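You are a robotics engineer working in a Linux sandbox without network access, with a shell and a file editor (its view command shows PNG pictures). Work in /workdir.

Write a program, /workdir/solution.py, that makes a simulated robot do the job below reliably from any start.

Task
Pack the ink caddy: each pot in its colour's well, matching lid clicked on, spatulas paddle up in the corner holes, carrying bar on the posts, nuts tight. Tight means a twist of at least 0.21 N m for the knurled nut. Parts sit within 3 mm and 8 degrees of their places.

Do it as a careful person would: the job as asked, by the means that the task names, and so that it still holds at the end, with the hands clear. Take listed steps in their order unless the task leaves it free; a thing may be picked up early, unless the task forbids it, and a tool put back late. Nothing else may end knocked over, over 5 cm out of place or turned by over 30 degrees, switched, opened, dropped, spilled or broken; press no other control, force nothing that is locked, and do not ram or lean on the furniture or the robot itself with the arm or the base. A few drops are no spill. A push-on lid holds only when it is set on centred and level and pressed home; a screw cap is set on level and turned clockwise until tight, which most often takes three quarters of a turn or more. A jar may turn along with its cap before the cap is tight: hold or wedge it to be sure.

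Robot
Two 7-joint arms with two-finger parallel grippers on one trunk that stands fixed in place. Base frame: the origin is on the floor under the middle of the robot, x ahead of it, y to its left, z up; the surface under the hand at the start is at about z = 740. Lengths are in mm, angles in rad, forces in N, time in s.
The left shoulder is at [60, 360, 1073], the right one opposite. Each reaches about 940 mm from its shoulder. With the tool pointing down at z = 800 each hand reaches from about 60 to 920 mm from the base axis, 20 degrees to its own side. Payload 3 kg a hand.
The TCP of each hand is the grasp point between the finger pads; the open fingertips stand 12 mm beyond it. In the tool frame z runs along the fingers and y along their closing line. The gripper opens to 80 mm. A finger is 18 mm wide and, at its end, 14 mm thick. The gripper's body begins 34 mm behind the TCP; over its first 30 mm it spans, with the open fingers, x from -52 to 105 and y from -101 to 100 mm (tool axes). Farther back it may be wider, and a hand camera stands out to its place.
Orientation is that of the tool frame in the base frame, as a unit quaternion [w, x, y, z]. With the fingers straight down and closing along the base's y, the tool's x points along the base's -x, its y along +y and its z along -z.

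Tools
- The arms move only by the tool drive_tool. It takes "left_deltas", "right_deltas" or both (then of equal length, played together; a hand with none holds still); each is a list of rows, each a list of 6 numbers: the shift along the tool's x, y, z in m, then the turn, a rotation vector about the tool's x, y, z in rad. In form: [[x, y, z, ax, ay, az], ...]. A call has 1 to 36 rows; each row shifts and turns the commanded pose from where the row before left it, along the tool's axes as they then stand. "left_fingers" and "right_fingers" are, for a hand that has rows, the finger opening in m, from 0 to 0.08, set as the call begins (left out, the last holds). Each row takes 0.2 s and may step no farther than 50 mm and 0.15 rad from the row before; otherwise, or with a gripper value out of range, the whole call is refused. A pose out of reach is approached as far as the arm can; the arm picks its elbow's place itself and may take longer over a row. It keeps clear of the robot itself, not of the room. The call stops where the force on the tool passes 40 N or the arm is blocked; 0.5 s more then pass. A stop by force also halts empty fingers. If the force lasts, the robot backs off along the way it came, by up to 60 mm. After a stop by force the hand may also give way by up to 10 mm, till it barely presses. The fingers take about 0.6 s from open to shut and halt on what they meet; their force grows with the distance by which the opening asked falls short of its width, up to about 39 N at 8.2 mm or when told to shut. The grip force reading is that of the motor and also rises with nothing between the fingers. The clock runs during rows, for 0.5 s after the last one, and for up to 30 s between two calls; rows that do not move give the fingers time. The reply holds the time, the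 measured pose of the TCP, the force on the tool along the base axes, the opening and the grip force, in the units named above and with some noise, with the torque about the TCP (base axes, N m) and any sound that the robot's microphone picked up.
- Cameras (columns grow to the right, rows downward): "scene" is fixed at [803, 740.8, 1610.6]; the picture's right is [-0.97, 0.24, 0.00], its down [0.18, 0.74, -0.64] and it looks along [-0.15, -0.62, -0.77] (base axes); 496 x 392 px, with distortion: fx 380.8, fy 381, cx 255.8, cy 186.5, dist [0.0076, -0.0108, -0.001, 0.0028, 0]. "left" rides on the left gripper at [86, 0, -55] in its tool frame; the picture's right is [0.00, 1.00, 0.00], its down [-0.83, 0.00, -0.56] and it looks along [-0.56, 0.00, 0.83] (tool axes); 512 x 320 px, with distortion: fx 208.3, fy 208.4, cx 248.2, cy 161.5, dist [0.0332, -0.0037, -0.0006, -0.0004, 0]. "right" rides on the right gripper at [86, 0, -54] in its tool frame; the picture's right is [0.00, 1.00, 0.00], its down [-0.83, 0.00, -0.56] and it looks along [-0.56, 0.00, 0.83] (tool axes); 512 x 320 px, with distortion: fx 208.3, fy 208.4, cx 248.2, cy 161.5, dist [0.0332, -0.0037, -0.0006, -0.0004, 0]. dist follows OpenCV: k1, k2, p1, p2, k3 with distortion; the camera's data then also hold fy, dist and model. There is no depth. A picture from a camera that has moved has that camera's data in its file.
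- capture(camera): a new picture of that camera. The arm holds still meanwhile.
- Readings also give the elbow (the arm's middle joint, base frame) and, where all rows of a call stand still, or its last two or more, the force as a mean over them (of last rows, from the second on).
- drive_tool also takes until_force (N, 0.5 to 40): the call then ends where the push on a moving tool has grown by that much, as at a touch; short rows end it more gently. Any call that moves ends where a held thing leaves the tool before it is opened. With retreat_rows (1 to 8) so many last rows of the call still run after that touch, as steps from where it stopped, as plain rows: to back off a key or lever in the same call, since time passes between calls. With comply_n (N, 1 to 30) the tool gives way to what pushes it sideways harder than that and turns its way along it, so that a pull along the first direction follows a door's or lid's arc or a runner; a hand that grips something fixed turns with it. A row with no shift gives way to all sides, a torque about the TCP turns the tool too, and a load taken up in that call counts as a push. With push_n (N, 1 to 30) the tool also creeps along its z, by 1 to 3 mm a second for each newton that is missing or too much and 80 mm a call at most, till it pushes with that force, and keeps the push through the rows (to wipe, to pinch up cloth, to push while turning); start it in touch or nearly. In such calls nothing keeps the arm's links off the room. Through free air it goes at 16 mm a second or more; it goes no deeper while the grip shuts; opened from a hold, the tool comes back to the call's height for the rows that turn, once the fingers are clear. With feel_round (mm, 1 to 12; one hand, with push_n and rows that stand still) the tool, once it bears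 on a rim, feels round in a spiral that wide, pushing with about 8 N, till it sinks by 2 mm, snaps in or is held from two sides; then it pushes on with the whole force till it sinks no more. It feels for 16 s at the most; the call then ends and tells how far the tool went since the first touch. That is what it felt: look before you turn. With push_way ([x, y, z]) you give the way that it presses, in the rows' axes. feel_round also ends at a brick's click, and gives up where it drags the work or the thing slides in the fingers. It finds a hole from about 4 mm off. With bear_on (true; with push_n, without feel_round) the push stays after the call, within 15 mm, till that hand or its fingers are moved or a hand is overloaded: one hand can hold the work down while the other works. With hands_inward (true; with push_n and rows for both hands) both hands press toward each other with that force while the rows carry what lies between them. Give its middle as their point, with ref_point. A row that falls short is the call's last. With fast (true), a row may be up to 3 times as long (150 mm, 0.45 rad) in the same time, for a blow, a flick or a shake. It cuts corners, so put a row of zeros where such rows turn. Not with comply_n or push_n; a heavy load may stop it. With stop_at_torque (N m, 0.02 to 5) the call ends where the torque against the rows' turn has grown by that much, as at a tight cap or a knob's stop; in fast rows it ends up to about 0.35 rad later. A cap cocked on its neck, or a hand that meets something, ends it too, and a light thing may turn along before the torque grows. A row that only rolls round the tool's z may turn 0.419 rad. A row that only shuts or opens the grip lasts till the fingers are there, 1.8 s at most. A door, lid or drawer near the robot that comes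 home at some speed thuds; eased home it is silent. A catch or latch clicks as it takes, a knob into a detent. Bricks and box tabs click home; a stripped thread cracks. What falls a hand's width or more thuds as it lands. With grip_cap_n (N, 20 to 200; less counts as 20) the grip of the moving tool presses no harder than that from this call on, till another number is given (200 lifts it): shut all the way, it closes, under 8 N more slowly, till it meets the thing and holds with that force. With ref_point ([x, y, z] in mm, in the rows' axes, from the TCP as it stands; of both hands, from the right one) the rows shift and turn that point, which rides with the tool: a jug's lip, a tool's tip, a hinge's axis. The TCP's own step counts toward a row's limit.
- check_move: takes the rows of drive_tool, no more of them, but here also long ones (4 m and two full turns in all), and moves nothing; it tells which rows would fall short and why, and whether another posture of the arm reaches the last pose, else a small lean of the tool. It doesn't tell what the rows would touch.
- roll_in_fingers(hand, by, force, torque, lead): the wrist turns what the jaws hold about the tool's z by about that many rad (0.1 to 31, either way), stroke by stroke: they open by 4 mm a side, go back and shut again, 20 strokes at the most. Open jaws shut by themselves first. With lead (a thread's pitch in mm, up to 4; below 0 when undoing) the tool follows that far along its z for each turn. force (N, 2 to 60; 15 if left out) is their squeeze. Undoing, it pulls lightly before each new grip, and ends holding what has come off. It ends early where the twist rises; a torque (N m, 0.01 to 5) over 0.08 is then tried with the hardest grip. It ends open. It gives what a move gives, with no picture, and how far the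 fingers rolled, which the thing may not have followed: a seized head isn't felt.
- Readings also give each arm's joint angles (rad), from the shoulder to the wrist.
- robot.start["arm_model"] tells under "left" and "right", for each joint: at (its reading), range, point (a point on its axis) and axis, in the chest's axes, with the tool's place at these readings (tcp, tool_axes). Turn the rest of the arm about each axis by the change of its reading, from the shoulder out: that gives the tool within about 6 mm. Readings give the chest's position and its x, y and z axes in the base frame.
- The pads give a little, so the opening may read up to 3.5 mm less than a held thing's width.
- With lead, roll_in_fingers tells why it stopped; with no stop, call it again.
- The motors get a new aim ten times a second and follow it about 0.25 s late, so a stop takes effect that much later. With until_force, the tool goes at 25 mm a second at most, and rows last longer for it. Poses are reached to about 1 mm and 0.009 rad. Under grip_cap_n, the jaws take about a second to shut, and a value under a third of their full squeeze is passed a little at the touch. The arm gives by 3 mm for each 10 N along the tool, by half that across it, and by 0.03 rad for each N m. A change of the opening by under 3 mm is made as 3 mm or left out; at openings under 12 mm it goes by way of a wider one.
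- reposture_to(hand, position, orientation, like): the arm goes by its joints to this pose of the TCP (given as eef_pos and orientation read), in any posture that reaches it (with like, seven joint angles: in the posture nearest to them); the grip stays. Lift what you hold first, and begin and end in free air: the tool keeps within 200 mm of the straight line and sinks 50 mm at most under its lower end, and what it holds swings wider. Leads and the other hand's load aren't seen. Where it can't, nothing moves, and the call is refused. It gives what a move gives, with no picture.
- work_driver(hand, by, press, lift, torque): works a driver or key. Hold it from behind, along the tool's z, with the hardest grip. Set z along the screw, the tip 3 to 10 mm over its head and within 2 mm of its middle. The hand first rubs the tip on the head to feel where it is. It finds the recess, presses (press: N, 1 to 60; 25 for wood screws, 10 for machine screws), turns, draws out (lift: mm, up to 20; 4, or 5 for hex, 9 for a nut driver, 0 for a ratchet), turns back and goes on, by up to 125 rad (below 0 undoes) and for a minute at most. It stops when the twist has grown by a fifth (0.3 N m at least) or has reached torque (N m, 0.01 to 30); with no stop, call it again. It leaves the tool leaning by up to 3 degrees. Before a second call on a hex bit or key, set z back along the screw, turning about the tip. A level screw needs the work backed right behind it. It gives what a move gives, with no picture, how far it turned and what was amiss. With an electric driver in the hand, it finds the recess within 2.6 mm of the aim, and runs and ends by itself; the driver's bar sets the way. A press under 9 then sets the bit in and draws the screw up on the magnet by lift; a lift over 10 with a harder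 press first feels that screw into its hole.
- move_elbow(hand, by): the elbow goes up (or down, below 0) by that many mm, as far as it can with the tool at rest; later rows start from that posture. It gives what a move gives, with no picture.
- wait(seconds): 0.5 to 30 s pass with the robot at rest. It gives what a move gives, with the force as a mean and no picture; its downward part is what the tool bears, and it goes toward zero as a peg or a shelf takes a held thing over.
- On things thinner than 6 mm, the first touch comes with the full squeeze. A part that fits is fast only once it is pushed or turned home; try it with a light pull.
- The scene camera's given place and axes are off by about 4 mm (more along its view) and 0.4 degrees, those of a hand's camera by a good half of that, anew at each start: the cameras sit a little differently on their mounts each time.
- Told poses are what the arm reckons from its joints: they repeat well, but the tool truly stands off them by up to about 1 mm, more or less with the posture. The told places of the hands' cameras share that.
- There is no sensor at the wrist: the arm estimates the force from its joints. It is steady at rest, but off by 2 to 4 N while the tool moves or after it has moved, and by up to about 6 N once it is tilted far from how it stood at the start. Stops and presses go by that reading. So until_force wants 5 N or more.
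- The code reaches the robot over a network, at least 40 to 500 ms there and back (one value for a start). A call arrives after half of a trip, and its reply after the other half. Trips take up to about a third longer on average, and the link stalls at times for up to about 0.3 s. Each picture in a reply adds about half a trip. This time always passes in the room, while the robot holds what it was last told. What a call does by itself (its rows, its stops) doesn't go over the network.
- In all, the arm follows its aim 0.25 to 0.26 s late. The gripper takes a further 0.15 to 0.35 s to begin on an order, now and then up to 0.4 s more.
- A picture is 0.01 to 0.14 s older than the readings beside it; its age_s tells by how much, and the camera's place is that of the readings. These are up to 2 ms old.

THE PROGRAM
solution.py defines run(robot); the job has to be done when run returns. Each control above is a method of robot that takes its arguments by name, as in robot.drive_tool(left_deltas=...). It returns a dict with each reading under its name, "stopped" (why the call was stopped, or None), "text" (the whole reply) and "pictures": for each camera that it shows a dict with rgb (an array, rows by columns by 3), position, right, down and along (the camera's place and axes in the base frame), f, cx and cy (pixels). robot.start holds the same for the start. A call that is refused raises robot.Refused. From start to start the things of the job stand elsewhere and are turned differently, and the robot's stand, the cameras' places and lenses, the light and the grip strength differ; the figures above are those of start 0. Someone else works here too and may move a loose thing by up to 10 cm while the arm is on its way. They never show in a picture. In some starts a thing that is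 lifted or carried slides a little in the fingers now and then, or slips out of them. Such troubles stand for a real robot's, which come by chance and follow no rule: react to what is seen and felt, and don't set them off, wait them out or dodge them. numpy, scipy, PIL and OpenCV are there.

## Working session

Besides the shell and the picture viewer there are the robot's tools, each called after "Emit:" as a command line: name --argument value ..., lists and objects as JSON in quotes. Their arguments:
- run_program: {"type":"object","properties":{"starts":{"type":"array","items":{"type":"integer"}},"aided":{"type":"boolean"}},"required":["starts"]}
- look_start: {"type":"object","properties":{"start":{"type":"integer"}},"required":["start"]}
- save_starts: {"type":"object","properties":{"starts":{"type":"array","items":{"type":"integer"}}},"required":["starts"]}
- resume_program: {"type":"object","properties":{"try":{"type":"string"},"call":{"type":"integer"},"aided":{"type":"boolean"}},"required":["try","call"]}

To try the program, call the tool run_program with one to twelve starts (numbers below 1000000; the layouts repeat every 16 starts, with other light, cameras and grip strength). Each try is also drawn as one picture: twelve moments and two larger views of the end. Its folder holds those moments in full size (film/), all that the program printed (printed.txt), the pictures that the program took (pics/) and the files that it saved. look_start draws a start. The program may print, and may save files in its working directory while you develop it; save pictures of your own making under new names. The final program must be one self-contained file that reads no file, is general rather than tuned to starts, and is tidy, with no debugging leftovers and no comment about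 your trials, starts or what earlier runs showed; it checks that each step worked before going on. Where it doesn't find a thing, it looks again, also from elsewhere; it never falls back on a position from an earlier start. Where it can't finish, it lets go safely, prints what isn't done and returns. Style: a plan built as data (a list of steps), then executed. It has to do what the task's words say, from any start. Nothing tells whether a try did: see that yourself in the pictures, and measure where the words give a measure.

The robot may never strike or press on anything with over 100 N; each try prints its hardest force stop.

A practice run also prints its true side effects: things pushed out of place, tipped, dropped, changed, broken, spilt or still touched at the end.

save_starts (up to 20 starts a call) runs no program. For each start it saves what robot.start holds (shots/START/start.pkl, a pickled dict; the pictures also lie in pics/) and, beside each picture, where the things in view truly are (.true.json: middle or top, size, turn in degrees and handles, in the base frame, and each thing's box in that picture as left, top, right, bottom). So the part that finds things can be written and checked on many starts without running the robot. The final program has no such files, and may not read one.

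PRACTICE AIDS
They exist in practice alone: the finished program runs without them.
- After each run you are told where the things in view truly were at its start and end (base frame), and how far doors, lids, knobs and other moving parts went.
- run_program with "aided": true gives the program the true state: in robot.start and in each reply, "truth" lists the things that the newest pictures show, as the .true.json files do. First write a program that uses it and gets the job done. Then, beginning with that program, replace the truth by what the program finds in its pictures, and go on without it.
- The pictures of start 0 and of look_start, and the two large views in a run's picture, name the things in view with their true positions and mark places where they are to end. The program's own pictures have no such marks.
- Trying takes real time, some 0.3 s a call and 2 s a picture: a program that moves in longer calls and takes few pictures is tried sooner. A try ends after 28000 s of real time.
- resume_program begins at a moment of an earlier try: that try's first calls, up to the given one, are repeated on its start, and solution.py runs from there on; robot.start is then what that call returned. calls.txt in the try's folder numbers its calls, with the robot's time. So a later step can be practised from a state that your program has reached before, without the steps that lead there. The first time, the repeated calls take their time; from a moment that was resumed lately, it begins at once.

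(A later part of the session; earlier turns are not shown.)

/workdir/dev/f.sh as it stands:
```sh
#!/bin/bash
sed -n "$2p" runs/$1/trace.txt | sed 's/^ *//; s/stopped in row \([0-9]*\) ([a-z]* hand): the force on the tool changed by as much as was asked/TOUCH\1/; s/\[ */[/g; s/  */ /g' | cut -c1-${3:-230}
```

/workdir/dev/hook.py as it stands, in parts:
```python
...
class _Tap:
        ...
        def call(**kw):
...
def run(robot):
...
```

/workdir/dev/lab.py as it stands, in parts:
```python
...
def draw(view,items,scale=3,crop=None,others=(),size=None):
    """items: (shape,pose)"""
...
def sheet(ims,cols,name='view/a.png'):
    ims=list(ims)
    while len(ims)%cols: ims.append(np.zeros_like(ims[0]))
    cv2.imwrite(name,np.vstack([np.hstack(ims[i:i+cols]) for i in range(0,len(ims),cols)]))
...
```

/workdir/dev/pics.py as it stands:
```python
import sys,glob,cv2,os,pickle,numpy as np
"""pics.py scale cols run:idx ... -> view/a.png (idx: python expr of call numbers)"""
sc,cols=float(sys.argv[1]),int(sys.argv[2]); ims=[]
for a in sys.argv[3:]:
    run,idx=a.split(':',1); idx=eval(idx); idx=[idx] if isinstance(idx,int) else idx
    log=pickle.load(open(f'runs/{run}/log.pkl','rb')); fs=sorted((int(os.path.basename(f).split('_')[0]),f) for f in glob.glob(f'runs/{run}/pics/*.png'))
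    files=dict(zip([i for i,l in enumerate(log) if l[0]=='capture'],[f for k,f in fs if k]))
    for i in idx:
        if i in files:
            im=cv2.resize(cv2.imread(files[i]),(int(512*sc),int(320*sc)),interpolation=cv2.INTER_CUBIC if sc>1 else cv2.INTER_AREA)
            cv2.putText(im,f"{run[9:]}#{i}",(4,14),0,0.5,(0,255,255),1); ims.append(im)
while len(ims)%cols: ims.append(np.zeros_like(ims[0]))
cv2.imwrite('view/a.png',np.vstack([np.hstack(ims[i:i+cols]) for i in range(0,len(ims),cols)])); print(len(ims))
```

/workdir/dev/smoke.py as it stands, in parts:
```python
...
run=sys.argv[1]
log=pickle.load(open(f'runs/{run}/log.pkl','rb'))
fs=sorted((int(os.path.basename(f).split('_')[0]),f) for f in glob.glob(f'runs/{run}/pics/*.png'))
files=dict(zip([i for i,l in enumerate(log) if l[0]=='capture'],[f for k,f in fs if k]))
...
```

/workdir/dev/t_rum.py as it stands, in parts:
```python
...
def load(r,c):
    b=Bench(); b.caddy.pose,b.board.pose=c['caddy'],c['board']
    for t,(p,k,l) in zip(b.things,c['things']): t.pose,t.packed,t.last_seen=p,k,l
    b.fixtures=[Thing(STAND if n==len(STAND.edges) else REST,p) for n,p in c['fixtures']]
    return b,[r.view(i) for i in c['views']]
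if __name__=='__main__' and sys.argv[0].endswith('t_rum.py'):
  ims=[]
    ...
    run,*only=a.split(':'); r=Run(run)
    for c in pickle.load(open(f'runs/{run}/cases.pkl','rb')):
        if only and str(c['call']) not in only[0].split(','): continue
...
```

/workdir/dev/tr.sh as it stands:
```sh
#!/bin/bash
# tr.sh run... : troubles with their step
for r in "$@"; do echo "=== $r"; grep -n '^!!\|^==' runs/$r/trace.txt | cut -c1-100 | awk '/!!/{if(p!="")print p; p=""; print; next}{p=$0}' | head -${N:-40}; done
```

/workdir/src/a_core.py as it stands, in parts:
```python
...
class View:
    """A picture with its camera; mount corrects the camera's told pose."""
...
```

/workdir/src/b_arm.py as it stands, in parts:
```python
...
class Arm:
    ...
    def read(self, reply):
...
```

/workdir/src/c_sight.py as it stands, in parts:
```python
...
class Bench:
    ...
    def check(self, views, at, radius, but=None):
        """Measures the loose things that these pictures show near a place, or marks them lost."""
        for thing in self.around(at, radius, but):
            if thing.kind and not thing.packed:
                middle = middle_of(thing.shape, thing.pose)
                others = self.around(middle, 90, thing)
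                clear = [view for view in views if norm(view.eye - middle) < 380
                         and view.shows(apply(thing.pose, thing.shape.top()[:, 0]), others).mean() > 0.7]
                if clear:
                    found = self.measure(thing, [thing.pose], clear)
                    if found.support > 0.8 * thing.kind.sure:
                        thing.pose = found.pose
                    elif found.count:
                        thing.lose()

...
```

```bash
cd /workdir && python3 dev/drops.py 'lid|nut' $(ls runs | grep ^012) | cut -c1-250
```

```text
111 L514 green lid #285:0.70 PIN [596 -45 793 t40] 0.67 pick(c19 l40) > OK
111 L584 red lid #326:0.75 PIN [583 -131 751 t0] 0.71 pick(c1 l0) > OK
111 L658 black lid #368:0.57 no 0.43 #380:0.56 no 0.46 . no -0.3 .*************** !is_not_found pick(c6 l0) > OK
112 L438 red lid #242:0.73 PIN [632 -203 749 t0] 0.73 pick(c2 l0) via pick(c5 l0) > OK
112 L542 green lid #299:0.67 PIN [711 -77 751 t0] 0.65 pick(c15 l8) > OK
112 L617 yellow lid #341:0.78 PIN [815 -173 751 t0] 0.76 pick(c2 l0) via pick(c6 l0) > OK
112 L719 black lid #399:0.54 PIN [700 58 799 t67] 0.52 pick(c25 l43) > !does_not_go_into_its_p via pick(c5 l0) > !does_not_go_into_its_p via pick(c0 l0) > !does_not_go_into_its_p via !has_shifted_too_far_in via FAILED
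112 L1349 nut #754:0.69 PIN [609 115 751 t0] 0.70 pick(c1 l0) OK
113 L379 yellow lid #211:0.71 PIN [762 -203 750 t0] 0.75 pick(c0 l0) via pick(c6 l0) > OK
113 L742 nut #414:0.64 PIN [488 161 739 t0] 0.64 pick(c0 l0) OK
113 L827 nut #472:0.61 PIN [465 -15 739 t0] 0.64 pick(c0 l0) OK
114 L423 yellow lid #231:0.76 PIN [826 -95 768 t36] 0.76 pick(c10 l5) > OK
114 L496 black lid #274:0.54 no 0.50 #287:0.53 PIN [714 60 788 t21] 0.54 pick(c9 l6) !missed_the_black_lid . PIN [715 -75 776 t0] 0.76 !cannot_be_gripped_wher* FAILED
115 L329 red lid REAL #180:0.69 PIN [499 -211 750 t0] 0.71 pick(c0 l0) > OK
115 L404 black lid #222:0.69 PIN [612 68 806 t0] 0.69 pick(c3 l0) > OK
115 L474 yellow lid #263:0.72 PIN [707 -186 751 t0] 0.76 #278:0.75 PIN [634 -145 751 t0] 0.74 pick(c0 l0) > OK
115 L599 blue lid #337:0.70 PIN [484 -107 751 t0] 0.69 pick(c0 l0) > OK
115 L1109 nut #646:0.70 PIN [619 -2 791 t179] 0.67 !cannot_be_gripped_wher** FAILED
116 L425 green lid #232:0.42 PIN [713 146 806 t0] 0.67 pick(c0 l0) > OK
116 L762 red lid #433:0.71 PIN [502 273 738 t0] 0.76 pick(c0 l0) via pick(c0 l0) via pick(c0 l0) via pick(c0 l0) via pick(c0 l0) via pick(c0 l0) via !cannot_be_fetched FAILED
116 L952 black lid #544:0.78 PIN [722 -202 751 t0] 0.79 pick(c6 l8) > OK
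116 L1078 pink lid #617:0.72 PIN [799 -97 751 t0] 0.71 pick(c3 l0) > !does_not_go_into_its_p via pick(c0 l0) > !does_not_go_into_its_p via pick(c0 l0) > !does_not_go_into_its_p via FAILED
116 L1306 blue lid #750:0.47 no 0.40 #762:0.54 no 0.40 .************* !is_not_found pick(c8 l8) > AGAIN
117 L412 red lid #224:0.73 no 0.38 #236:0.53 no 0.43 .**** PIN [621 -203 750 t5] 0.52 . PIN [733 -119 750 t0] 0.57 . no -0.1 . no -0.1 . PIN [733 -118 752 t0] 0.72 . no -0.4 . no 0.00 . no 0.22 . no 0.47 .*********** !is_not_found pick(c0 l0) > OK
117 L850 yellow lid #498:0.73 PIN [754 -204 751 t0] 0.67 pick(c0 l0) > OK
117 L1294 nut #751:0.83 PIN [618 230 776 t0] 0.82 !cannot_be_gripped_wher** FAILED
118 L400 black lid #223:0.75 PIN [594 -302 750 t0] 0.70 pick(c0 l0) > OK
118 L532 blue lid #300:0.72 PIN [499 -195 751 t0] 0.70 pick(c0 l0) > OK
119 L453 yellow lid #247:0.73 PIN [716 -296 750 t0] 0.73 pick(c0 l0) > OK
119 L525 black lid #288:0.78 PIN [604 -283 750 t0] 0.76 pick(c0 l0) > OK
119 L595 blue lid #329:0.71 PIN [563 -144 765 t32] 0.65 pick(c15 l32) > OK
119 L697 pink lid #391:0.69 PIN [660 -196 750 t0] 0.66 pick(c0 l0) > OK
119 L925 nut #514:0.78 PIN [488 87 751 t0] 0.75 pick(c0 l0) OK
120 L394 yellow lid #219:0.71 PIN [709 -231 750 t0] 0.69 pick(c0 l0) > OK
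120 L879 nut #496:0.35 #502:0.20 .* no 0.40 .* no 0.30 .**** !arm_does_not_reach_its .** no 0.25 . no 0.44 .* no 0.33 .**** !arm_does_not_reach_its .** no 0.29 . no 0.44 . !arm_does_not_reach_its FAILED/workdir/dev/drops.py:20: DeprecationWarning: 'count' is passed as positional argument
  elif 'TROUBLE' in l: out.append('!'+re.sub(r'the \w+( lid| pot| bar)? ','',l[11:],1)[:22].replace(' ','_'))
```

```bash
cd /workdir && python3 dev/drops.py 'spat' $(ls runs | grep ^012) | cut -c1-250
```

```text
111 L949 spatula REAL #554:0.36 no 0.29 #566:0.32 no 0.30 . no 0.29 . no 0.32 . no 0.28 . no 0.35 . no 0.25 . no 0.29 . no 0.33 . no 0.15 . no 0.29 . PIN [812 285 751 t91] 0.36 !cannot_be_gripped_wher** FAILED
111 L1190 spatula #721:0.56 PIN [549 -135 757 t90] 0.67 !cannot_be_gripped_wher** FAILED
111 L1253 spatula #753:0.70 PIN [747 231 757 t87] 0.72 !cannot_be_gripped_wher** FAILED
112 L1035 spatula #588:0.71 PIN [667 -98 757 t90] 0.62 !cannot_be_gripped_wher** FAILED
112 L1097 spatula #619:0.63 PIN [754 -208 758 t91] 0.65 !cannot_be_gripped_wher** FAILED
112 L1161 spatula #651:0.52 PIN [665 505 751 t0] 0.59 pick(c0 l0) > OK
112 L1222 spatula #685:0.55 PIN [852 276 753 t88] 0.52 !cannot_be_gripped_wher** FAILED
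113 L590 spatula #333:0.39 PIN [860 -225 755 t92] 0.39 !cannot_be_gripped_wher** FAILED
114 L675 spatula #380:0.36 no 0.31 #392:0.35 no 0.34 . PIN [419 -66 749 t90] 0.37 !cannot_be_gripped_wher** FAILED
114 L769 spatula #435:0.38 no 0.29 #447:0.30 no 0.18 . no 0.27 . no 0.32 . no 0.28 . no 0.14 . no 0.25 . no 0.28 . PIN [908 -0 757 t93] 0.36 !cannot_be_gripped_wher** FAILED
114 L979 spatula #575:0.68 PIN [780 351 758 t90] 0.74 !cannot_be_gripped_wher** FAILED
115 L716 spatula #402:0.62 PIN [640 504 752 t0] 0.54 pick(c0 l0) > !does_not_go_into_its_p #448:0.73 PIN [714 246 757 t0] 0.59 pick(c1 l0) > !does_not_go_into_its_p . PIN [713 245 757 t0] 0.69 pick(c2 l0) > !does_not_go_into_its_p FAILED
116 L1496 spatula #880:0.63 PIN [748 -267 752 t0] 0.63 pick(c5 l8) > !has_shifted_too_far_in #903:0.61 PIN [813 -26 758 t1] 0.55 pick(c8 l14) > !does_not_go_into_its_p . no 0.08 .* no 0.17 . no 0.36 . no 0.31 . no 0.31 . no 0.31 . no 0.30 . no 0.34 .
116 L2048 spatula #1264:0.55 PIN [678 -337 752 t0] 0.63 pick(c2 l0) > !is_not_where_it_was #1288:0.59 PIN [689 -25 776 t0] 0.65 pick(c1 l0) > !is_not_where_it_was . PIN [689 -24 776 t0] 0.65 pick(c1 l0) > !is_not_where_it_was FAILED
117 L1012 spatula #592:0.63 PIN [569 -172 757 t90] 0.59 !cannot_be_gripped_wher** FAILED
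117 L1100 spatula #636:0.41 PIN [569 292 770 t98] 0.37 pick(c35 l52) > !has_shifted_too_far_in via !does_not_go_into_its_p via !does_not_go_into_its_p via !does_not_go_into_its_p #697:0.65 PIN [404 392 746 t91] 0.65 !cannot_be_gripped_wher* FAILED
118 L598 spatula #340:0.57 PIN [679 -247 752 t0] 0.56 pick(c0 l1) > OK
118 L658 spatula #374:0.34 no 0.32 #386:0.33 no 0.22 . no 0.29 !arm_does_not_reach_its . no 0.31 . no 0.32 . no 0.29 !arm_does_not_reach_its . no 0.31 . no 0.32 . no 0.29 !arm_does_not_reach_its FAILED
119 L813 spatula #456:0.61 PIN [584 332 758 t91] 0.64 !cannot_be_gripped_wher** FAILED
120 L524 spatula #295:0.50 PIN [641 -340 752 t0] 0.55 pick(c2 l0) > OK
120 L585 spatula #329:0.47 PIN [565 -341 752 t0] 0.55 pick(c2 l0) > OK
120 L646 spatula #364:0.61 PIN [750 231 758 t87] 0.61 !cannot_be_gripped_wher** FAILED
120 L706 spatula #395:0.48 PIN [585 332 754 t87] 0.50 !cannot_be_gripped_wher** FAILED/workdir/dev/drops.py:20: DeprecationWarning: 'count' is passed as positional argument
  elif 'TROUBLE' in l: out.append('!'+re.sub(r'the \w+( lid| pot| bar)? ','',l[11:],1)[:22].replace(' ','_'))
```

```bash
cd /workdir && sed -i "s/l\[11:\],1)/l[11:],count=1)/" dev/drops.py && cat > dev/crop.py <<'E'
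"""crop.py size half run:call[:x,y,z] ...: crops of the three views of a case"""
exec(open('dev/t_rum.py').read().replace("__name__=='__main__'","False"))
size,half=int(sys.argv[1]),float(sys.argv[2]); ims=[]; R={}
for a in sys.argv[3:]:
    run,call,*at=a.split(':'); run=[x for x in sorted(os.listdir('runs')) if x.endswith('start'+run)][-1]
    c=[c for c in pickle.load(open(f'runs/{run}/cases.pkl','rb')) if c['call']==int(call)][0]
    log=pickle.load(open(f'runs/{run}/log.pkl','rb')); caps=[i for i,l in enumerate(log) if l[0]=='capture']
    fs=[f for k,f in sorted((int(os.path.basename(f).split('_')[0]),f) for f in glob.glob(f'runs/{run}/pics/*.png')) if k]
    for i in c['views'][:3]:
        p=log[i][2]['pictures'][log[i][1]['camera']]; p['rgb']=cv2.imread(fs[caps.index(i)])[...,::-1]; v=View(p); v.i=f"{run[9:]}#{i}"
        ims.append(draw(v,[],crop=(np.array(eval(at[0]),float) if at else c['at'],half),size=size))
sheet(ims,1536//size//3*3)
E
python3 dev/crop.py 256 85 111:554 113:333:729,-77,775 114:380 114:435:674,-109,776 118:374:574,-174,776 117:636 120:496 114:607
```

```text
(no output)
```

View /workdir/view/a.png

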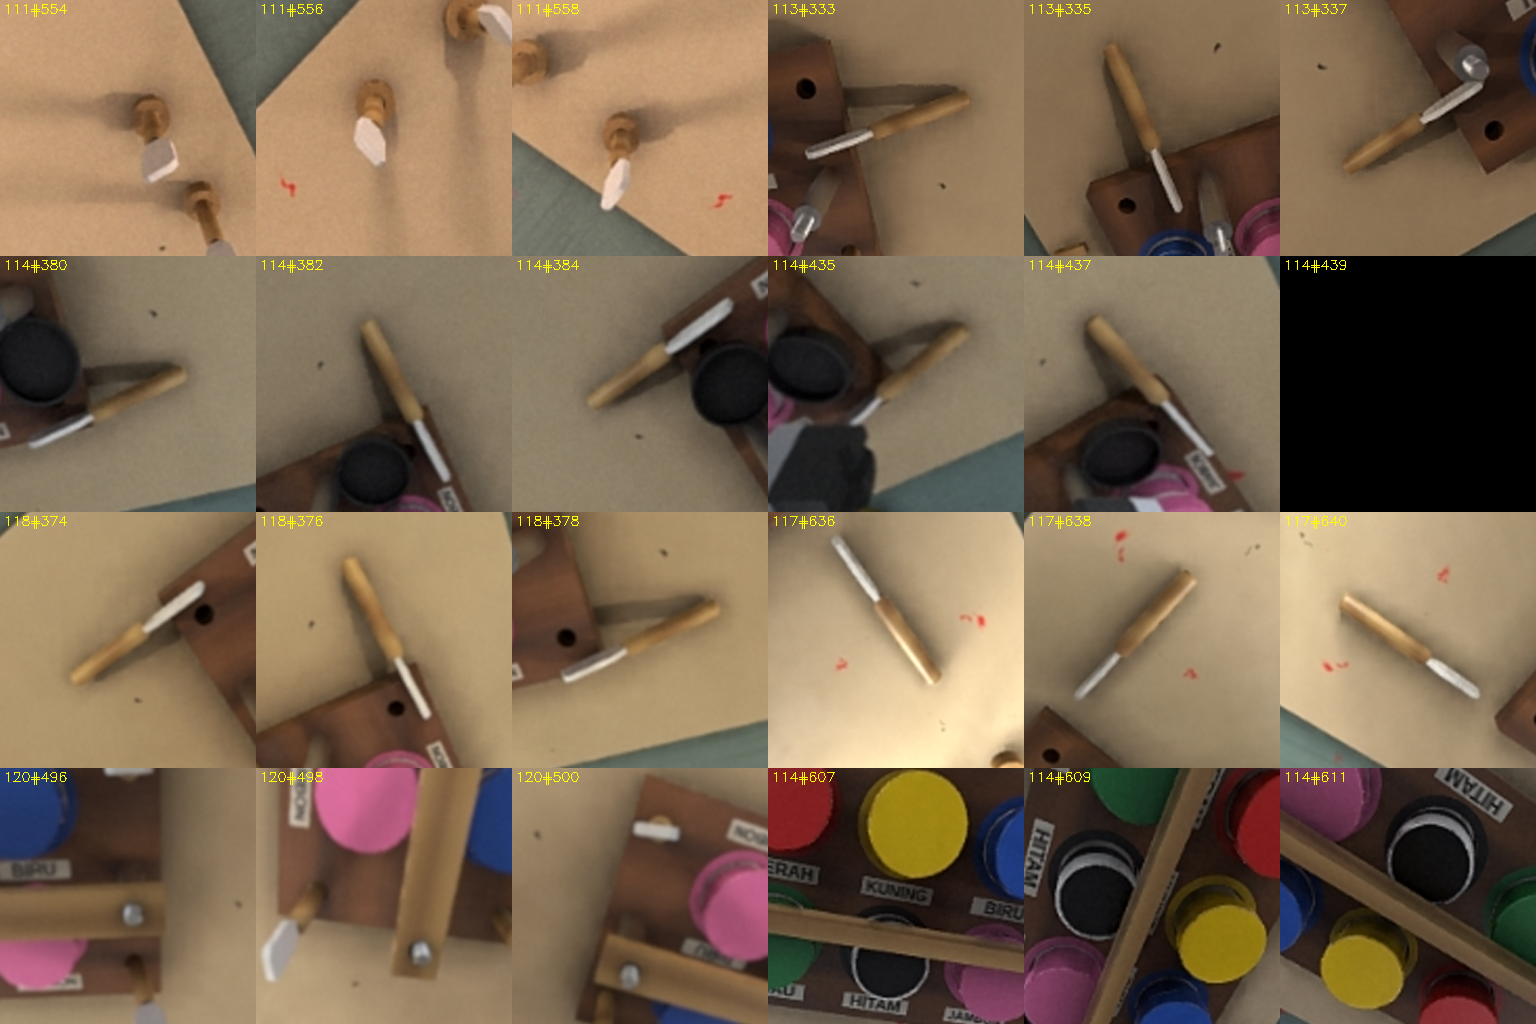

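```bash
cd /workdir && python3 dev/crop.py 256 60 111:368:614,-67,782 112:399:700,58,799 114:274:714,60,790 116:617:799,-97,758 117:224:656,147,785 116:750; sed -n '1306,1330p' runs/012_start116/trace.txt | grep 'rumm\|pinn\|LOST' | cut -c1-150; sed -n '412,440p' runs/012_start117/trace.txt | grep 'rumm\|pinn\|LOST' | cut -c1-150;  sed -n '658,690p' runs/012_start111/trace.txt | grep 'rumm\|pinn\|LOST' | cut -c1-150
```

```text
!! LOST blue lid [784.2 26.9 880.6 y-58.5 t0.3]
  rummage blue lid #750 at [784.2  26.9] mid [796.   35.7 791. ] t33 0.47 0.45 0.43 | other 0.39
  pinned blue lid None 0.13/t35 0.13/t9 0.30/t38 0.40/t18 0.18/t12 0.38/t19
!! LOST red lid [696.1 183.9 877.0 y59.8 t0.4]
  rummage red lid #224 at [696.1 183.9] mid [655.6 146.4 783.2] t1 0.73 0.50 0.46 | other 0.50
  pinned red lid None 0.38/t6
!! LOST black lid [613.6 8.1 876.1 y-41.6 t0.2]
  rummage black lid #368 at [613.7   8.1] mid [616.   58.  797.5] t22 0.57 0.46 0.45 | other 0.25
  pinned black lid None 0.42/t22 0.28/t19 0.38/t40 0.43/t34 0.33/t31
  rummage black lid #380 at [641.5  59.6] mid [617.5  58.5 792.8] t23 0.56 0.46 0.46 | other 0.30
```

View /workdir/view/a.png

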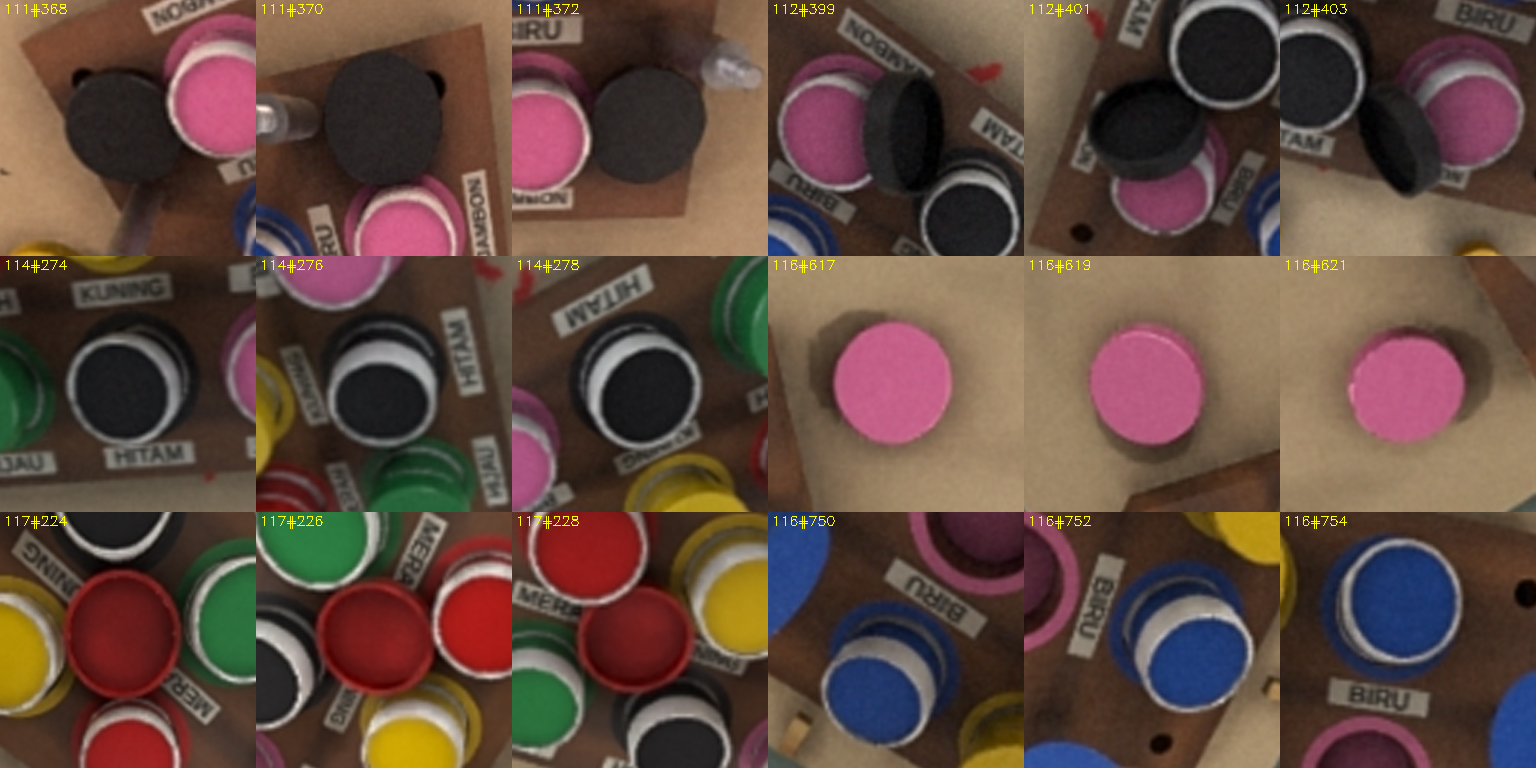

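```bash
cd /workdir && N=14 dev/tr.sh 012_start116 | cut -c1-110 | tail -12; dev/f.sh 012_start116 328,342 170; echo; grep -n -B4 'does not reach' runs/012_start111/trace.txt | head -8 | cut -c1-330; echo; grep -n -B4 'does not reach' runs/012_start120/trace.txt | head -6 | cut -c1-330; echo;  grep -n -B4 'does not reach' runs/012_start118/trace.txt | head -6 | cut -c1-330; grep -n 'passed\|40 N\|blocked' runs/012_start116/trace.txt | cut -c1-260
```

```text
74:!! TROUBLE the left arm was stopped: the held thing left the tool
77:!! LOST carrying bar [456.8 107.0 881.3 y0.4 t14.0]
181:== seat black pot [726.4 343.4 752.6 y0.0 t0.0]
196:!! INDUCED DROP
197:!! TROUBLE the left arm was stopped: the held thing left the tool
200:!! LOST black pot [720.6 225.8 874.1 y-140.0 t0.2]
203:== seat black pot None
237:!! LOST black pot [714.7 35.5 757.6 y0.0 t0.0]
294:== seat red pot [810.4 334.2 752.2 y0.0 t0.0]
309:!! INDUCED DROP
310:!! TROUBLE the left arm was stopped: the held thing left the tool
313:!! LOST red pot [799.4 227.8 843.9 y-97.1 t0.2]
#176 t368 l n7 [781.2 348.8 911.3 y88.5 t13.1] F[-0.2, -0.7, 0.3] o80.0 fingers=0.08 
#177 capture left
#178 t372 l n13 [780.4 347.2 911.6 y-1.3 t5.7] F[0.8, -2.2, 0.2] o80.0 fingers=0.08 
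#179 capture left
#180 t376 l n14 [779.8 348.0 911.8 y-95.3 t13.7] F[0.7, 0.0, -0.8] o80.0 fingers=0.08 
#181 capture left
pinned red pot [807.6 321.7 776.2 y88.3 t91.4] 0.70/t91 0.48/t88
hunted []
#182 t381 l n5 [807.0 363.2 911.0 y-94.7 t27.9] F[-0.3, -0.4, -1.2] o69.1 fingers=0.069 
#183 t384 l n8 [805.8 365.0 847.0 y-94.7 t27.5] F[0.2, 0.2, 0.4] o69.1 force=12 
#184 capture left
measure red pot [807.8 320.5 775.3 y88.7 t90.1] d[0.1 -1.2 -0.9] s0.69 n125
measure green pot [836.9 406.1 751.2 y0.0 t0.0] d[0.4 -1.1 -0.3] s0.66 n122
pick red pot left cost 12.6 (0, 0, 41) (160, 72, 0) [806.0 361.6 782.6 y-94.4 t26.7]
#185 t385 l n1 [805.9 362.0 831.7 y-94.4 t27.0] F[0.7, -0.9, 1.5] o56.9 fingers=0.057 

1346-  hunt ['carrying bar']
1347-    #796 t1911 l n14 [387.0 -47.2 982.8 y-7.1 t5.5] F[3.3, 2.1, 0.8] o79.9 fingers=0.08 left hand out of reach, approached as far as the arm can: row 13 (row 13: the arm would meet the other arm; short by 8.0 mm and 0.122 rad)
1348-    #797 t1912 l n3 [387.0 -47.1 982.8 y-7.2 t5.5] F[3.2, 2.1, 0.8] o79.9  left hand out of reach, approached as far as the arm can: row 2 (row 2: the arm would meet the other arm; short by 6.0 mm and 0.087 rad)
1349-    #798 t1914 l n3 [387.0 -47.1 982.8 y-7.2 t5.5] F[3.3, 2.1, 0.8] o79.9  left hand out of reach, approached as far as the arm can: row 2 (row 2: the arm would meet the other arm; short by 6.0 mm and 0.087 rad)
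1350:!! TROUBLE the left arm does not reach its pose
--
1356-  hunt ['carrying bar']
1357-    #802 t1919 l n3 [387.0 -47.1 982.8 y-7.2 t5.5] F[3.3, 2.0, 0.7] o79.9 fingers=0.08 left hand out of reach, approached as far as the arm can: row 2 (row 2: the arm would meet the other arm; short by 6.0 mm and 0.087 rad)

990-    #579 capture right
991-    #580 t1464 r n14 [406.6 272.0 992.9 y23.1 t4.9] F[0.0, 0.8, 1.8] o80.1 fingers=0.08 right hand out of reach, approached as far as the arm can: row 3 (row 3: the arm would meet the other arm; short by 0.0 mm and 0.052 rad)
992-    #581 t1465 r n12 [406.6 271.9 993.0 y22.9 t4.8] F[0.2, 0.8, 1.9] o80.1  right hand out of reach, approached as far as the arm can: row 1 (row 1: the arm would meet the other arm; short by 0.0 mm and 0.07 rad)
993-    #582 t1466 r n12 [406.6 271.9 993.0 y22.9 t4.8] F[0.1, 0.7, 1.8] o80.1  right hand out of reach, approached as far as the arm can: row 1 (row 1: the arm would meet the other arm; short by 0.0 mm and 0.07 rad)
994:!! TROUBLE the right arm does not reach its pose
--

713-    #410 capture right
714-    #411 t838 r n14 [642.8 9.7 991.8 y9.2 t6.0] F[0.4, 0.4, 0.0] o79.9 fingers=0.08 right hand out of reach, approached as far as the arm can: row 5 (row 5: joint 1 at its end (1 is at the shoulder); short by 1.0 mm and 0.052 rad)
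715-    #412 t839 r n10 [642.8 8.0 992.1 y12.5 t6.0] F[-0.1, 1.5, 1.2] o79.9  right hand out of reach, approached as far as the arm can: row 2 (row 2: joint 1 at its end (1 is at the shoulder); short by 2.0 mm and 0.14 rad)
716-    #413 t840 r n10 [643.5 7.5 992.3 y16.2 t5.7] F[0.1, 1.9, 1.4] o79.9  right hand out of reach, approached as far as the arm can: row 2 (row 2: joint 1 at its end (1 is at the shoulder); short by 2.0 mm and 0.122 rad)
717:!! TROUBLE the right arm does not reach its pose
--
3519:    #2324 t4835 l n8 [774.2 463.4 931.4 y-92.2 t64.9] F[0.8, 0.2, -1.7] o79.4 fingers=0.08 stopped in row 8 (left hand): the force on the tool passed its limit at 54 N (the readings are from after the stop); the commanded pose is now the measured one
3520:!! TROUBLE the left arm was stopped: stopped in row 8 (left hand): the force on the tool passed its limit at 54 N (the readings are from after the stop); the commanded pose is now the measured one
3682:    #2442 t5101 l n8 [772.1 461.7 932.3 y-92.8 t64.0] F[2.2, 2.3, -1.9] o79.4 fingers=0.08 stopped in row 8 (left hand): the force on the tool passed its limit at 47 N (the readings are from after the stop); the commanded pose is now the measured one
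3683:!! TROUBLE the left arm was stopped: stopped in row 8 (left hand): the force on the tool passed its limit at 47 N (the readings are from after the stop); the commanded pose is now the measured one
```

```bash
cd /workdir && dev/f.sh 012_start115 738,775 150; echo ....; dev/f.sh 012_start116 1100,1135 140
```

```text
#412 capture left
pinned spatula [640.9 504.8 752.5 y178.9 t0.1] 0.54/t0 0.37/t3
hunted []
#413 t885 l n4 [641.5 505.0 919.2 y88.5 t0.3] F[-0.7, 1.7, -1.8] o24.7 fingers=0.025 
#414 capture left
measure spatula [640.4 508.9 752.6 y178.6 t0.0] d[-0.5 4.1 0. ] s0.64 n92
measure spatula [565.2 505.6 752.0 y-0.6 t0.1] d[-0.4 0.5 -0.1] s0.65 n119
pick spatula left cost 0.3 (0, 0, 97) (270, 0, 0) [640.5 508.9 854.6 y88.6 t0.0]
#415 t887 l n1 [641.6 509.1 904.6 y88.5 t0.3] F[-0.4, 3.7, -1.7] o12.5 fingers=0.013 
#416 t891 l n13 [641.1 508.8 853.7 y88.5 t0.3] F[-0.6, 0.7, -2.8] o12.5 force=7 
#417 t892 l n1 [641.1 508.8 853.7 y89.0 t0.2] F[-0.9, 2.3, -2.8] o4.1 n=60 fingers=0 
set_down [62.0 136.0 6.0 y0.0 t0.0]
#418 t895 l n11 [714.0 247.4 889.3 y90.3 t0.4] F[-0.9, 4.6, -2.4] o4.1 
#419 capture left
grip spatula d[0. -0. -0.] r[0.1 -0. 0.2] foot[-0.1 0.2 101.4] s 0.61 0.66 0.66 0.50 58
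caddy True [650.6 110.5 751.7 y-0.0 t0.0] s0.76 n186
#420 t897 l n1 [713.5 246.8 889.3 y90.2 t0.3] F[-1.9, 2.7, -2.7] o4.1 
#421 t899 l n14 [713.4 246.8 877.4 y90.2 t0.3] F[-2.2, 2.4, 0.6] o4.1 force=7 TOUCH7
#422 capture left
grip spatula d[0.1 0.1 0. ] r[-0.1 0.1 0.1] foot[0.2 0.6 101.4] s 0.55 0.44 0.42 0.47 48
#423 t900 l n1 [713.0 245.7 889.0 y90.2 t0.3] F[-0.3, 2.1, -2.5] o4.1 
#424 capture left
grip spatula d[-6.9 -0.1 -2.9] r[0. 9.2 -0. ] foot[9.4 0.4 97.2] s 0.60 0.73 0.66 0.66 52
caddy True [650.7 110.3 751.6 y-0.1 t0.0] s0.74 n181
#425 t902 l n3 [713.4 240.7 885.1 y90.7 t9.7] F[-1.1, 2.2, -1.1] o4.1 
#426 capture left
grip spatula d[-0.1 0. -0. ] r[-0. -0.1 0. ] foot[9. 0.4 97.2] s 0.63 0.56 0.71 0.67 64
caddy True [650.4 110.4 751.6 y-0.2 t0.0] s0.78 n160
#427 t904 l n1 [713.2 240.3 884.9 y90.8 t9.1] F[-1.4, 2.6, -2.6] o4.1 
#428 t906 l n14 [713.5 239.9 876.4 y90.8 t9.2] F[-1.2, 1.6, -0.6] o4.1 force=7 TOUCH6
#429 capture left
grip spatula d[0. 0. 0.] r[-0. 0. -0.1] foot[9.1 0.5 97.2] s 0.59 0.57 0.67 0.64 52
#430 t908 l n1 [713.5 239.5 883.9 y90.8 t9.1] F[-0.3, 2.9, -2.9] o4.1 
#431 capture left
grip spatula d[0. -0.1 0. ] r[0. -0. -0.1] foot[9.1 0.3 97.2] s 0.62 0.65 0.62 0.68 64
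caddy True [650.5 110.6 751.8 y-0.1 t0.0] s0.78 n166
#432 t909 l n1 [713.1 240.1 884.9 y90.3 t8.9] F[-1.0, 1.8, -3.3] o4.1 
#433 t911 l n14 [713.4 240.0 876.5 y90.3 t8.8] F[0.0, 2.7, -4.3] o4.1 force=7 TOUCH6
....
#627 capture right
pinned pink lid [799.5 -97.2 751.5 y0.0 t0.0] 0.71/t0
hunted []
#628 t1154 r n5 [798.1 -97.7 912.2 y110.0 t0.1] F[-2.1, 0.7, -0.5] o75.0 fingers=0.075 
#629 t1158 r n10 [799.7 -97.9 830.6 y110.0 t0.2] F[-0.6, -0.7, 0.6] o75.0 force=12 
#630 capture right
measure pink lid [799.6 -96.8 751.4 y0.0 t0.0] d[0.1 0.4 -0. ] s0.77 n67
measure blue lid [631.2 -113.2 751.3 y0.0 t0.0] d[-0.8 0.6 -0. ] s0.78 n70
pick pink lid right cost 2.6 (0, 0, 6.5) (110, 0, 0) [799.6 -96.8 766.5 y110.0 t0.0]
#631 t1160 r n1 [798.2 -97.7 816.6 y110.0 t0.3] F[-0.6, -0.4, 0.7] o63.0 fingers=0.063 
#632 t1163 r n13 [798.3 -97.9 766.2 y110.0 t0.3] F[0.5, 0.1, 0.9] o63.0 force=7 
#633 t1165 r n1 [798.3 -98.0 766.2 y110.0 t0.3] F[0.5, 0.0, 0.8] o53.1 n=60 fingers=0 
set_down [0.0 0.0 42.5 y0.0 t0.0]
#634 t1168 r n12 [714.1 36.7 894.7 y90.4 t0.2] F[0.1, -1.2, -0.8] o53.1 
#635 t1171 r n7 [714.4 35.5 835.3 y89.7 t0.3] F[1.1, -1.1, 1.3] o53.1 force=12 
#636 capture right
grip pink lid d[0.1 0.2 -0. ] r[-0. -0.2 -0. ] foot[-0.1 0.2 15. ] s 0.69 0.70 0.52 0.57 46
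caddy True [752.7 110.8 751.9 y-0.3 t0.0] s0.77 n279
#637 t1172 r n1 [715.3 35.7 834.9 y89.5 t0.3] F[-0.4, -0.2, 0.9] o53.1 
#638 t1175 r n11 [715.7 36.0 807.1 y89.7 t0.3] F[-0.7, -0.7, 0.1] o53.1 force=7 
#639 capture right
grip pink lid d[0. 0.1 0. ] r[0. -0. -0.] foot[-0.1 0.2 15.1] s 0.68 0.02 0.69 0.53 43
#640 t1176 r n3 [715.2 35.8 834.5 y89.5 t0.3] F[0.5, -1.5, -2.1] o53.1 
#641 capture right
grip pink lid d[0. 0. -0.] r[0. -0.1 -0. ] foot[-0.2 0.3 15. ] s 0.70 0.71 0.48 0.59 45
caddy True [752.6 111.0 752.0 y-0.3 t0.0] s0.77 n280
#642 t1178 r n1 [715.7 36.5 834.4 y89.6 t0.3] F[0.0, -1.4, -1.3] o53.1 
#643 t1180 r n11 [715.6 36.7 806.8 y89.6 t0.3] F[1.8, -0.7, 0.4] o53.1 force=7 
#644 capture right
grip pink lid d[-0. -0. 0.] r[0. -0. -0.] foot[-0.2 0.3 15. ] s 0.69 0.69 0.63 0.00 0
#645 t1182 r n3 [716.0 36.7 833.8 y89.5 t0.5] F[-0.8, -1.1, -2.1] o53.1 
#646 capture right
grip pink lid d[-0. 0. 0.] r[0. -0. -0.] foot[-0.2 0.3 15.1] s 0.71 0.71 0.53 0.57 45
caddy True [752.6 110.9 752.0 y-0.3 t0.0] s0.79 n265
#647 t1183 r n1 [716.0 36.6 834.9 y89.6 t0.2] F[0.0, -1.6, -1.9] o53.1 
#648 t1186 r n11 [715.6 36.3 806.8 y89.6 t0.2] F[0.6, -0.5, 0.5] o53.1 force=7 
```

```bash
cd /workdir && dev/f.sh 012_start116 343,345 170; dev/f.sh 012_start116 196,262 140 | grep -v '^#'; python3 - <<'E'
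import pickle
log=pickle.load(open('runs/012_start118/log.pkl','rb'))
for i in (300,360,373,379,385,391,397,403,409,411): 
    r=log[i][2]
    if 'right_elbow' in r: print(i,r['right_eef_pos'],r['right_joint angles'],r['right_elbow'])
log=pickle.load(open('runs/012_start111/log.pkl','rb')); r=log[796][2]; print(r['left_elbow'],r['right_elbow'],r['right_eef_pos'],r['left_joint angles'],r['right_joint angles'])
E
python3 dev/pics.py 1 3 012_start116:[107,109,184]
```

```text
#186 t388 l n13 [806.3 362.7 799.4 y-94.5 t26.5] F[0.4, -1.0, 0.4] o56.9 force=7 TOUCH11
!! TROUBLE the hand met something above the red pot
recover
!! INDUCED DROP
!! TROUBLE the left arm was stopped: the held thing left the tool
recover
!! LOST black pot [720.6 225.8 874.1 y-140.0 t0.2]
== seat black pot None
hunt ['black pot']
measure red pot [810.4 334.2 752.2 y0.0 t0.0] d[0.3 0.4 -0.1] s0.71 n302
measure green pot [836.9 407.4 751.6 y0.0 t0.0] d[0. 0.4 -0.1] s0.67 n150
measure nut [600.1 185.3 751.7 y0.0 t0.0] d[0. 0.2 -0.1] s0.75 n194
rummage black pot #107 at [720.6 225.8] mid [714.9 120.7 790.1] t137 0.35 0.33 0.32 | other 0.33
measure nut [580.5 42.7 751.9 y0.0 t0.0] d[0.6 -0.1 -0. ] s0.78 n71
measure nut [600.5 184.8 751.6 y0.0 t0.0] d[0.4 -0.5 -0.1] s0.74 n143
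rummage black pot #113 at [741.4 108.8] mid [714.3 37.2 788.2] t3 0.39 0.33 0.31 | other 0.33
pin_down
pinned black pot [714.7 35.5 757.6 y0.0 t0.0] 0.57/t0
hunted []
measure black pot [714.7 35.5 757.6 y0.0 t0.0] d[0. 0. 0.] s0.00 n0
!! LOST black pot [714.7 35.5 757.6 y0.0 t0.0]
hunt ['black pot']
measure blue lid [630.4 -115.5 751.6 y0.0 t0.0] d[-1.2 -1.4 -0.1] s0.76 n140
measure green lid [720.1 -115.3 751.7 y0.0 t0.0] d[-2. -0.6 -0.2] s0.72 n207
measure pink lid [809.6 -115.6 751.5 y0.0 t0.0] d[-2.1 -0.9 -0.1] s0.66 n137
measure nut [580.6 42.3 751.9 y0.0 t0.0] d[0.1 -0.4 -0.1] s0.74 n142
measure nut [600.2 185.4 751.5 y0.0 t0.0] d[-0.2 0.6 -0.1] s0.74 n143
rummage black pot #128 at [714.7 35.5] mid [713.3 105.8 797. ] t153 0.30 0.29 0.28 | other 0.28
measure nut [580.2 42.5 751.8 y0.0 t0.0] d[-0.4 0.2 -0. ] s0.77 n71
measure nut [600.2 185.5 751.4 y0.0 t0.0] d[0. 0.1 -0.1] s0.77 n142
rummage black pot #134 at [741.4 108.8] mid [713.5 36.6 787.5] t2 0.39 0.29 0.26 | other 0.29
pin_down
360 [712.8, -125.9, 859.2] [0.45, 0.698, -0.124, 1.614, 0.099, 0.833, 0.274] [303.8, -254.0, 1262.8]
373 [585.1, -175.6, 992.4] [0.456, 0.145, -0.143, 2.084, 0.129, 0.977, 0.855] [179.0, -314.9, 1374.0]
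379 [570.6, -173.7, 911.9] [0.419, 0.216, -0.051, 2.244, -0.145, 0.679, -1.522] [196.9, -303.9, 1364.3]
385 [640.9, -230.1, 991.3] [0.525, 0.271, -0.351, 1.93, 0.211, 1.031, 0.799] [212.0, -305.2, 1357.0]
391 [657.0, -99.7, 912.4] [0.487, 0.489, -0.059, 1.813, -0.103, 0.836, -1.564] [258.1, -260.9, 1312.9]
397 [421.1, -229.7, 990.3] [0.895, -0.424, -0.586, 2.66, -0.19, 0.902, 1.089] [53.1, -440.9, 1389.1]
403 [468.0, -168.0, 912.5] [1.934, -0.143, -1.497, 2.546, -0.421, 0.639, -1.314] [150.9, -366.9, 1386.9]
409 [641.8, 10.2, 991.6] [2.862, -1.023, -1.862, 1.422, -0.866, 1.433, 1.379] [353.1, -362.0, 1217.0]
411 [642.8, 9.7, 991.8] [2.855, -1.255, -1.611, 1.368, -1.169, 1.655, 0.923] [372.0, -366.0, 1168.1]
[118.8, 274.2, 1383.0] [178.8, -135.9, 1278.2] [401.0, -559.7, 1048.2] [-1.822, -0.075, 2.695, 2.213, 0.122, 0.934, 0.67] [-1.772, -0.998, 1.063, 2.513, 0.85, 1.374, -0.696]
3
```

View /workdir/view/a.png

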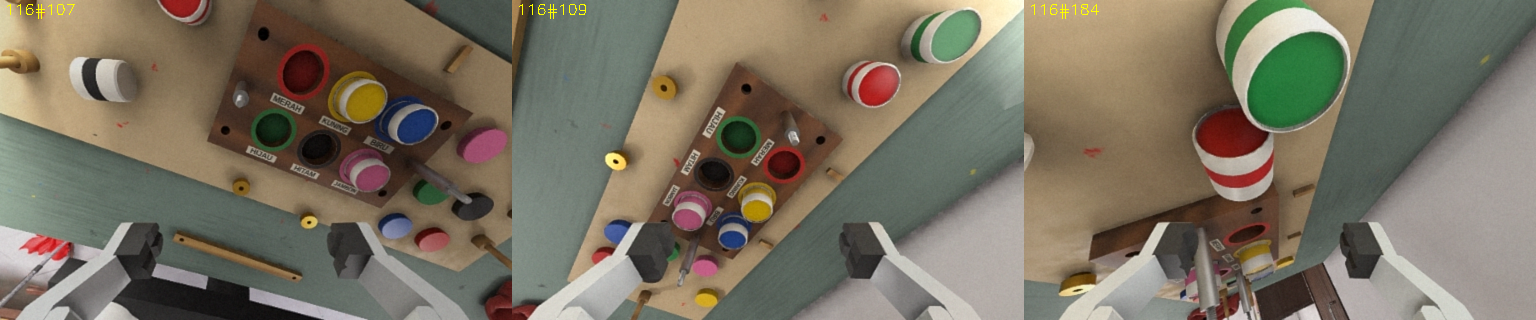

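```bash
cd /workdir && grep -n -B5 'met something' runs/012_start116/trace.txt | grep 'pick\|force=7\|measure' | head -12 | sed 's/stopped in row.*asked/TOUCH/' | cut -c1-170; cat dev/sect.py | head -30; cat runs/012_start116/film/* 2>/dev/null | head -c 0; ls runs/012_start116/film
```

```text
339-  measure red pot [807.8 320.5 775.3 y88.7 t90.1] d[ 0.1 -1.2 -0.9] s0.69 n125
340-  measure green pot [836.9 406.1 751.2 y0.0 t0.0] d[ 0.4 -1.1 -0.3] s0.66 n122
341-  pick red pot left cost 12.6 (0, 0, 41) (160, 72, 0) [806.0 361.6 782.6 y-94.4 t26.7]
343-    #186 t388 l n13 [806.3 362.7 799.4 y-94.5 t26.5] F[0.4, -1.0, 0.4] o56.9 force=7 TOUCH
355-  measure red pot [804.5 320.3 775.0 y85.7 t90.0] d[-3.3 -0.2 -0.3] s0.68 n121
356-  measure green pot [836.9 406.0 751.2 y0.0 t0.0] d[-0.  -0.1  0. ] s0.66 n100
357-  pick red pot left cost 18.8 (0, 0, 41) (160, 64, 0) [804.6 361.4 783.2 y-98.9 t32.4]
359-    #194 t404 l n13 [804.7 362.7 795.5 y-98.7 t32.2] F[-0.1, -0.3, -0.3] o56.9 force=7 TOUCH
371-  measure red pot [804.6 319.9 774.9 y85.8 t90.1] d[ 0.1 -0.4 -0. ] s0.71 n119
372-  measure green pot [837.0 405.9 751.3 y0.0 t0.0] d[ 0.2 -0.1  0.1] s0.67 n96
373-  pick red pot left cost 16.6 (0, 0, 41) (160, 64, 0) [804.6 361.0 783.1 y-98.9 t32.5]
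375-    #202 t420 l n13 [804.9 361.8 795.3 y-99.0 t32.1] F[1.1, -1.1, 0.0] o56.9 force=7 TOUCH
import sys; sys.path.insert(0,'dev')
from cam import *
import pickle
from scipy.spatial.transform import Rotation as Rot
def views(f='dev/views.pkl'):
    out=[]
    for p,R,K,D,rgb,h in pickle.load(open(f,'rb')):
        c=Cam.__new__(Cam); c.p,c.R,c.K,c.D,c.rgb,c.h=p,R,K,D,rgb,h; out.append(c)
    return out
def plane(c,o,a,b,ar,br,res=0.1,grid=10,gain=1.0):
    """image of plane o + s*a + t*b ; s to the right, t up"""
    S,T=np.meshgrid(np.arange(ar[0],ar[1],res),np.arange(br[1],br[0],-res))
    uv=c.project(np.array(o,float)+S[...,None]*np.array(a,float)+T[...,None]*np.array(b,float)).astype(np.float32)
    im=cv2.remap(c.rgb,uv[...,0],uv[...,1],cv2.INTER_CUBIC)[...,::-1].copy()
    im=(255*(im/255.)**(1/gain)).astype(np.uint8)
    for s in np.arange(np.ceil(ar[0]/grid)*grid,ar[1],grid):
        x=int(round((s-ar[0])/res)); im[::4,x]=(255,255,0); cv2.putText(im,'%g'%s,(x+1,im.shape[0]-4),0,0.35,(0,255,255),1)
    for t in np.arange(np.ceil(br[0]/grid)*grid,br[1],grid):
        y=min(im.shape[0]-1,int(round((br[1]-t)/res))); im[y,::4]=(255,255,0); cv2.putText(im,'%g'%t,(1,y-2),0,0.35,(0,255,255),1)
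    return im
def side(c,xy,ar,br,**k):
    d=np.array([xy[0]-c.p[0],xy[1]-c.p[1],0]); d/=np.linalg.norm(d)
    return plane(c,[xy[0],xy[1],0],[d[1],-d[0],0],[0,0,1],ar,br,**k)
def hcat(ims):
    H=max(i.shape[0] for i in ims); return np.hstack([cv2.copyMakeBorder(i,0,H-i.shape[0],0,4,0) for i in ims])
def vcat(ims):
    W=max(i.shape[1] for i in ims); return np.vstack([cv2.copyMakeBorder(i,0,4,0,W-i.shape[1],0) for i in ims])
00_0s.png
01_104s.png
02_293s.png
03_561s.png
04_952s.png
05_1303s.png
06_1990s.png
07_2721s.png
08_3346s.png
09_3915s.png
10_4813s.png
11_5521s.png
```

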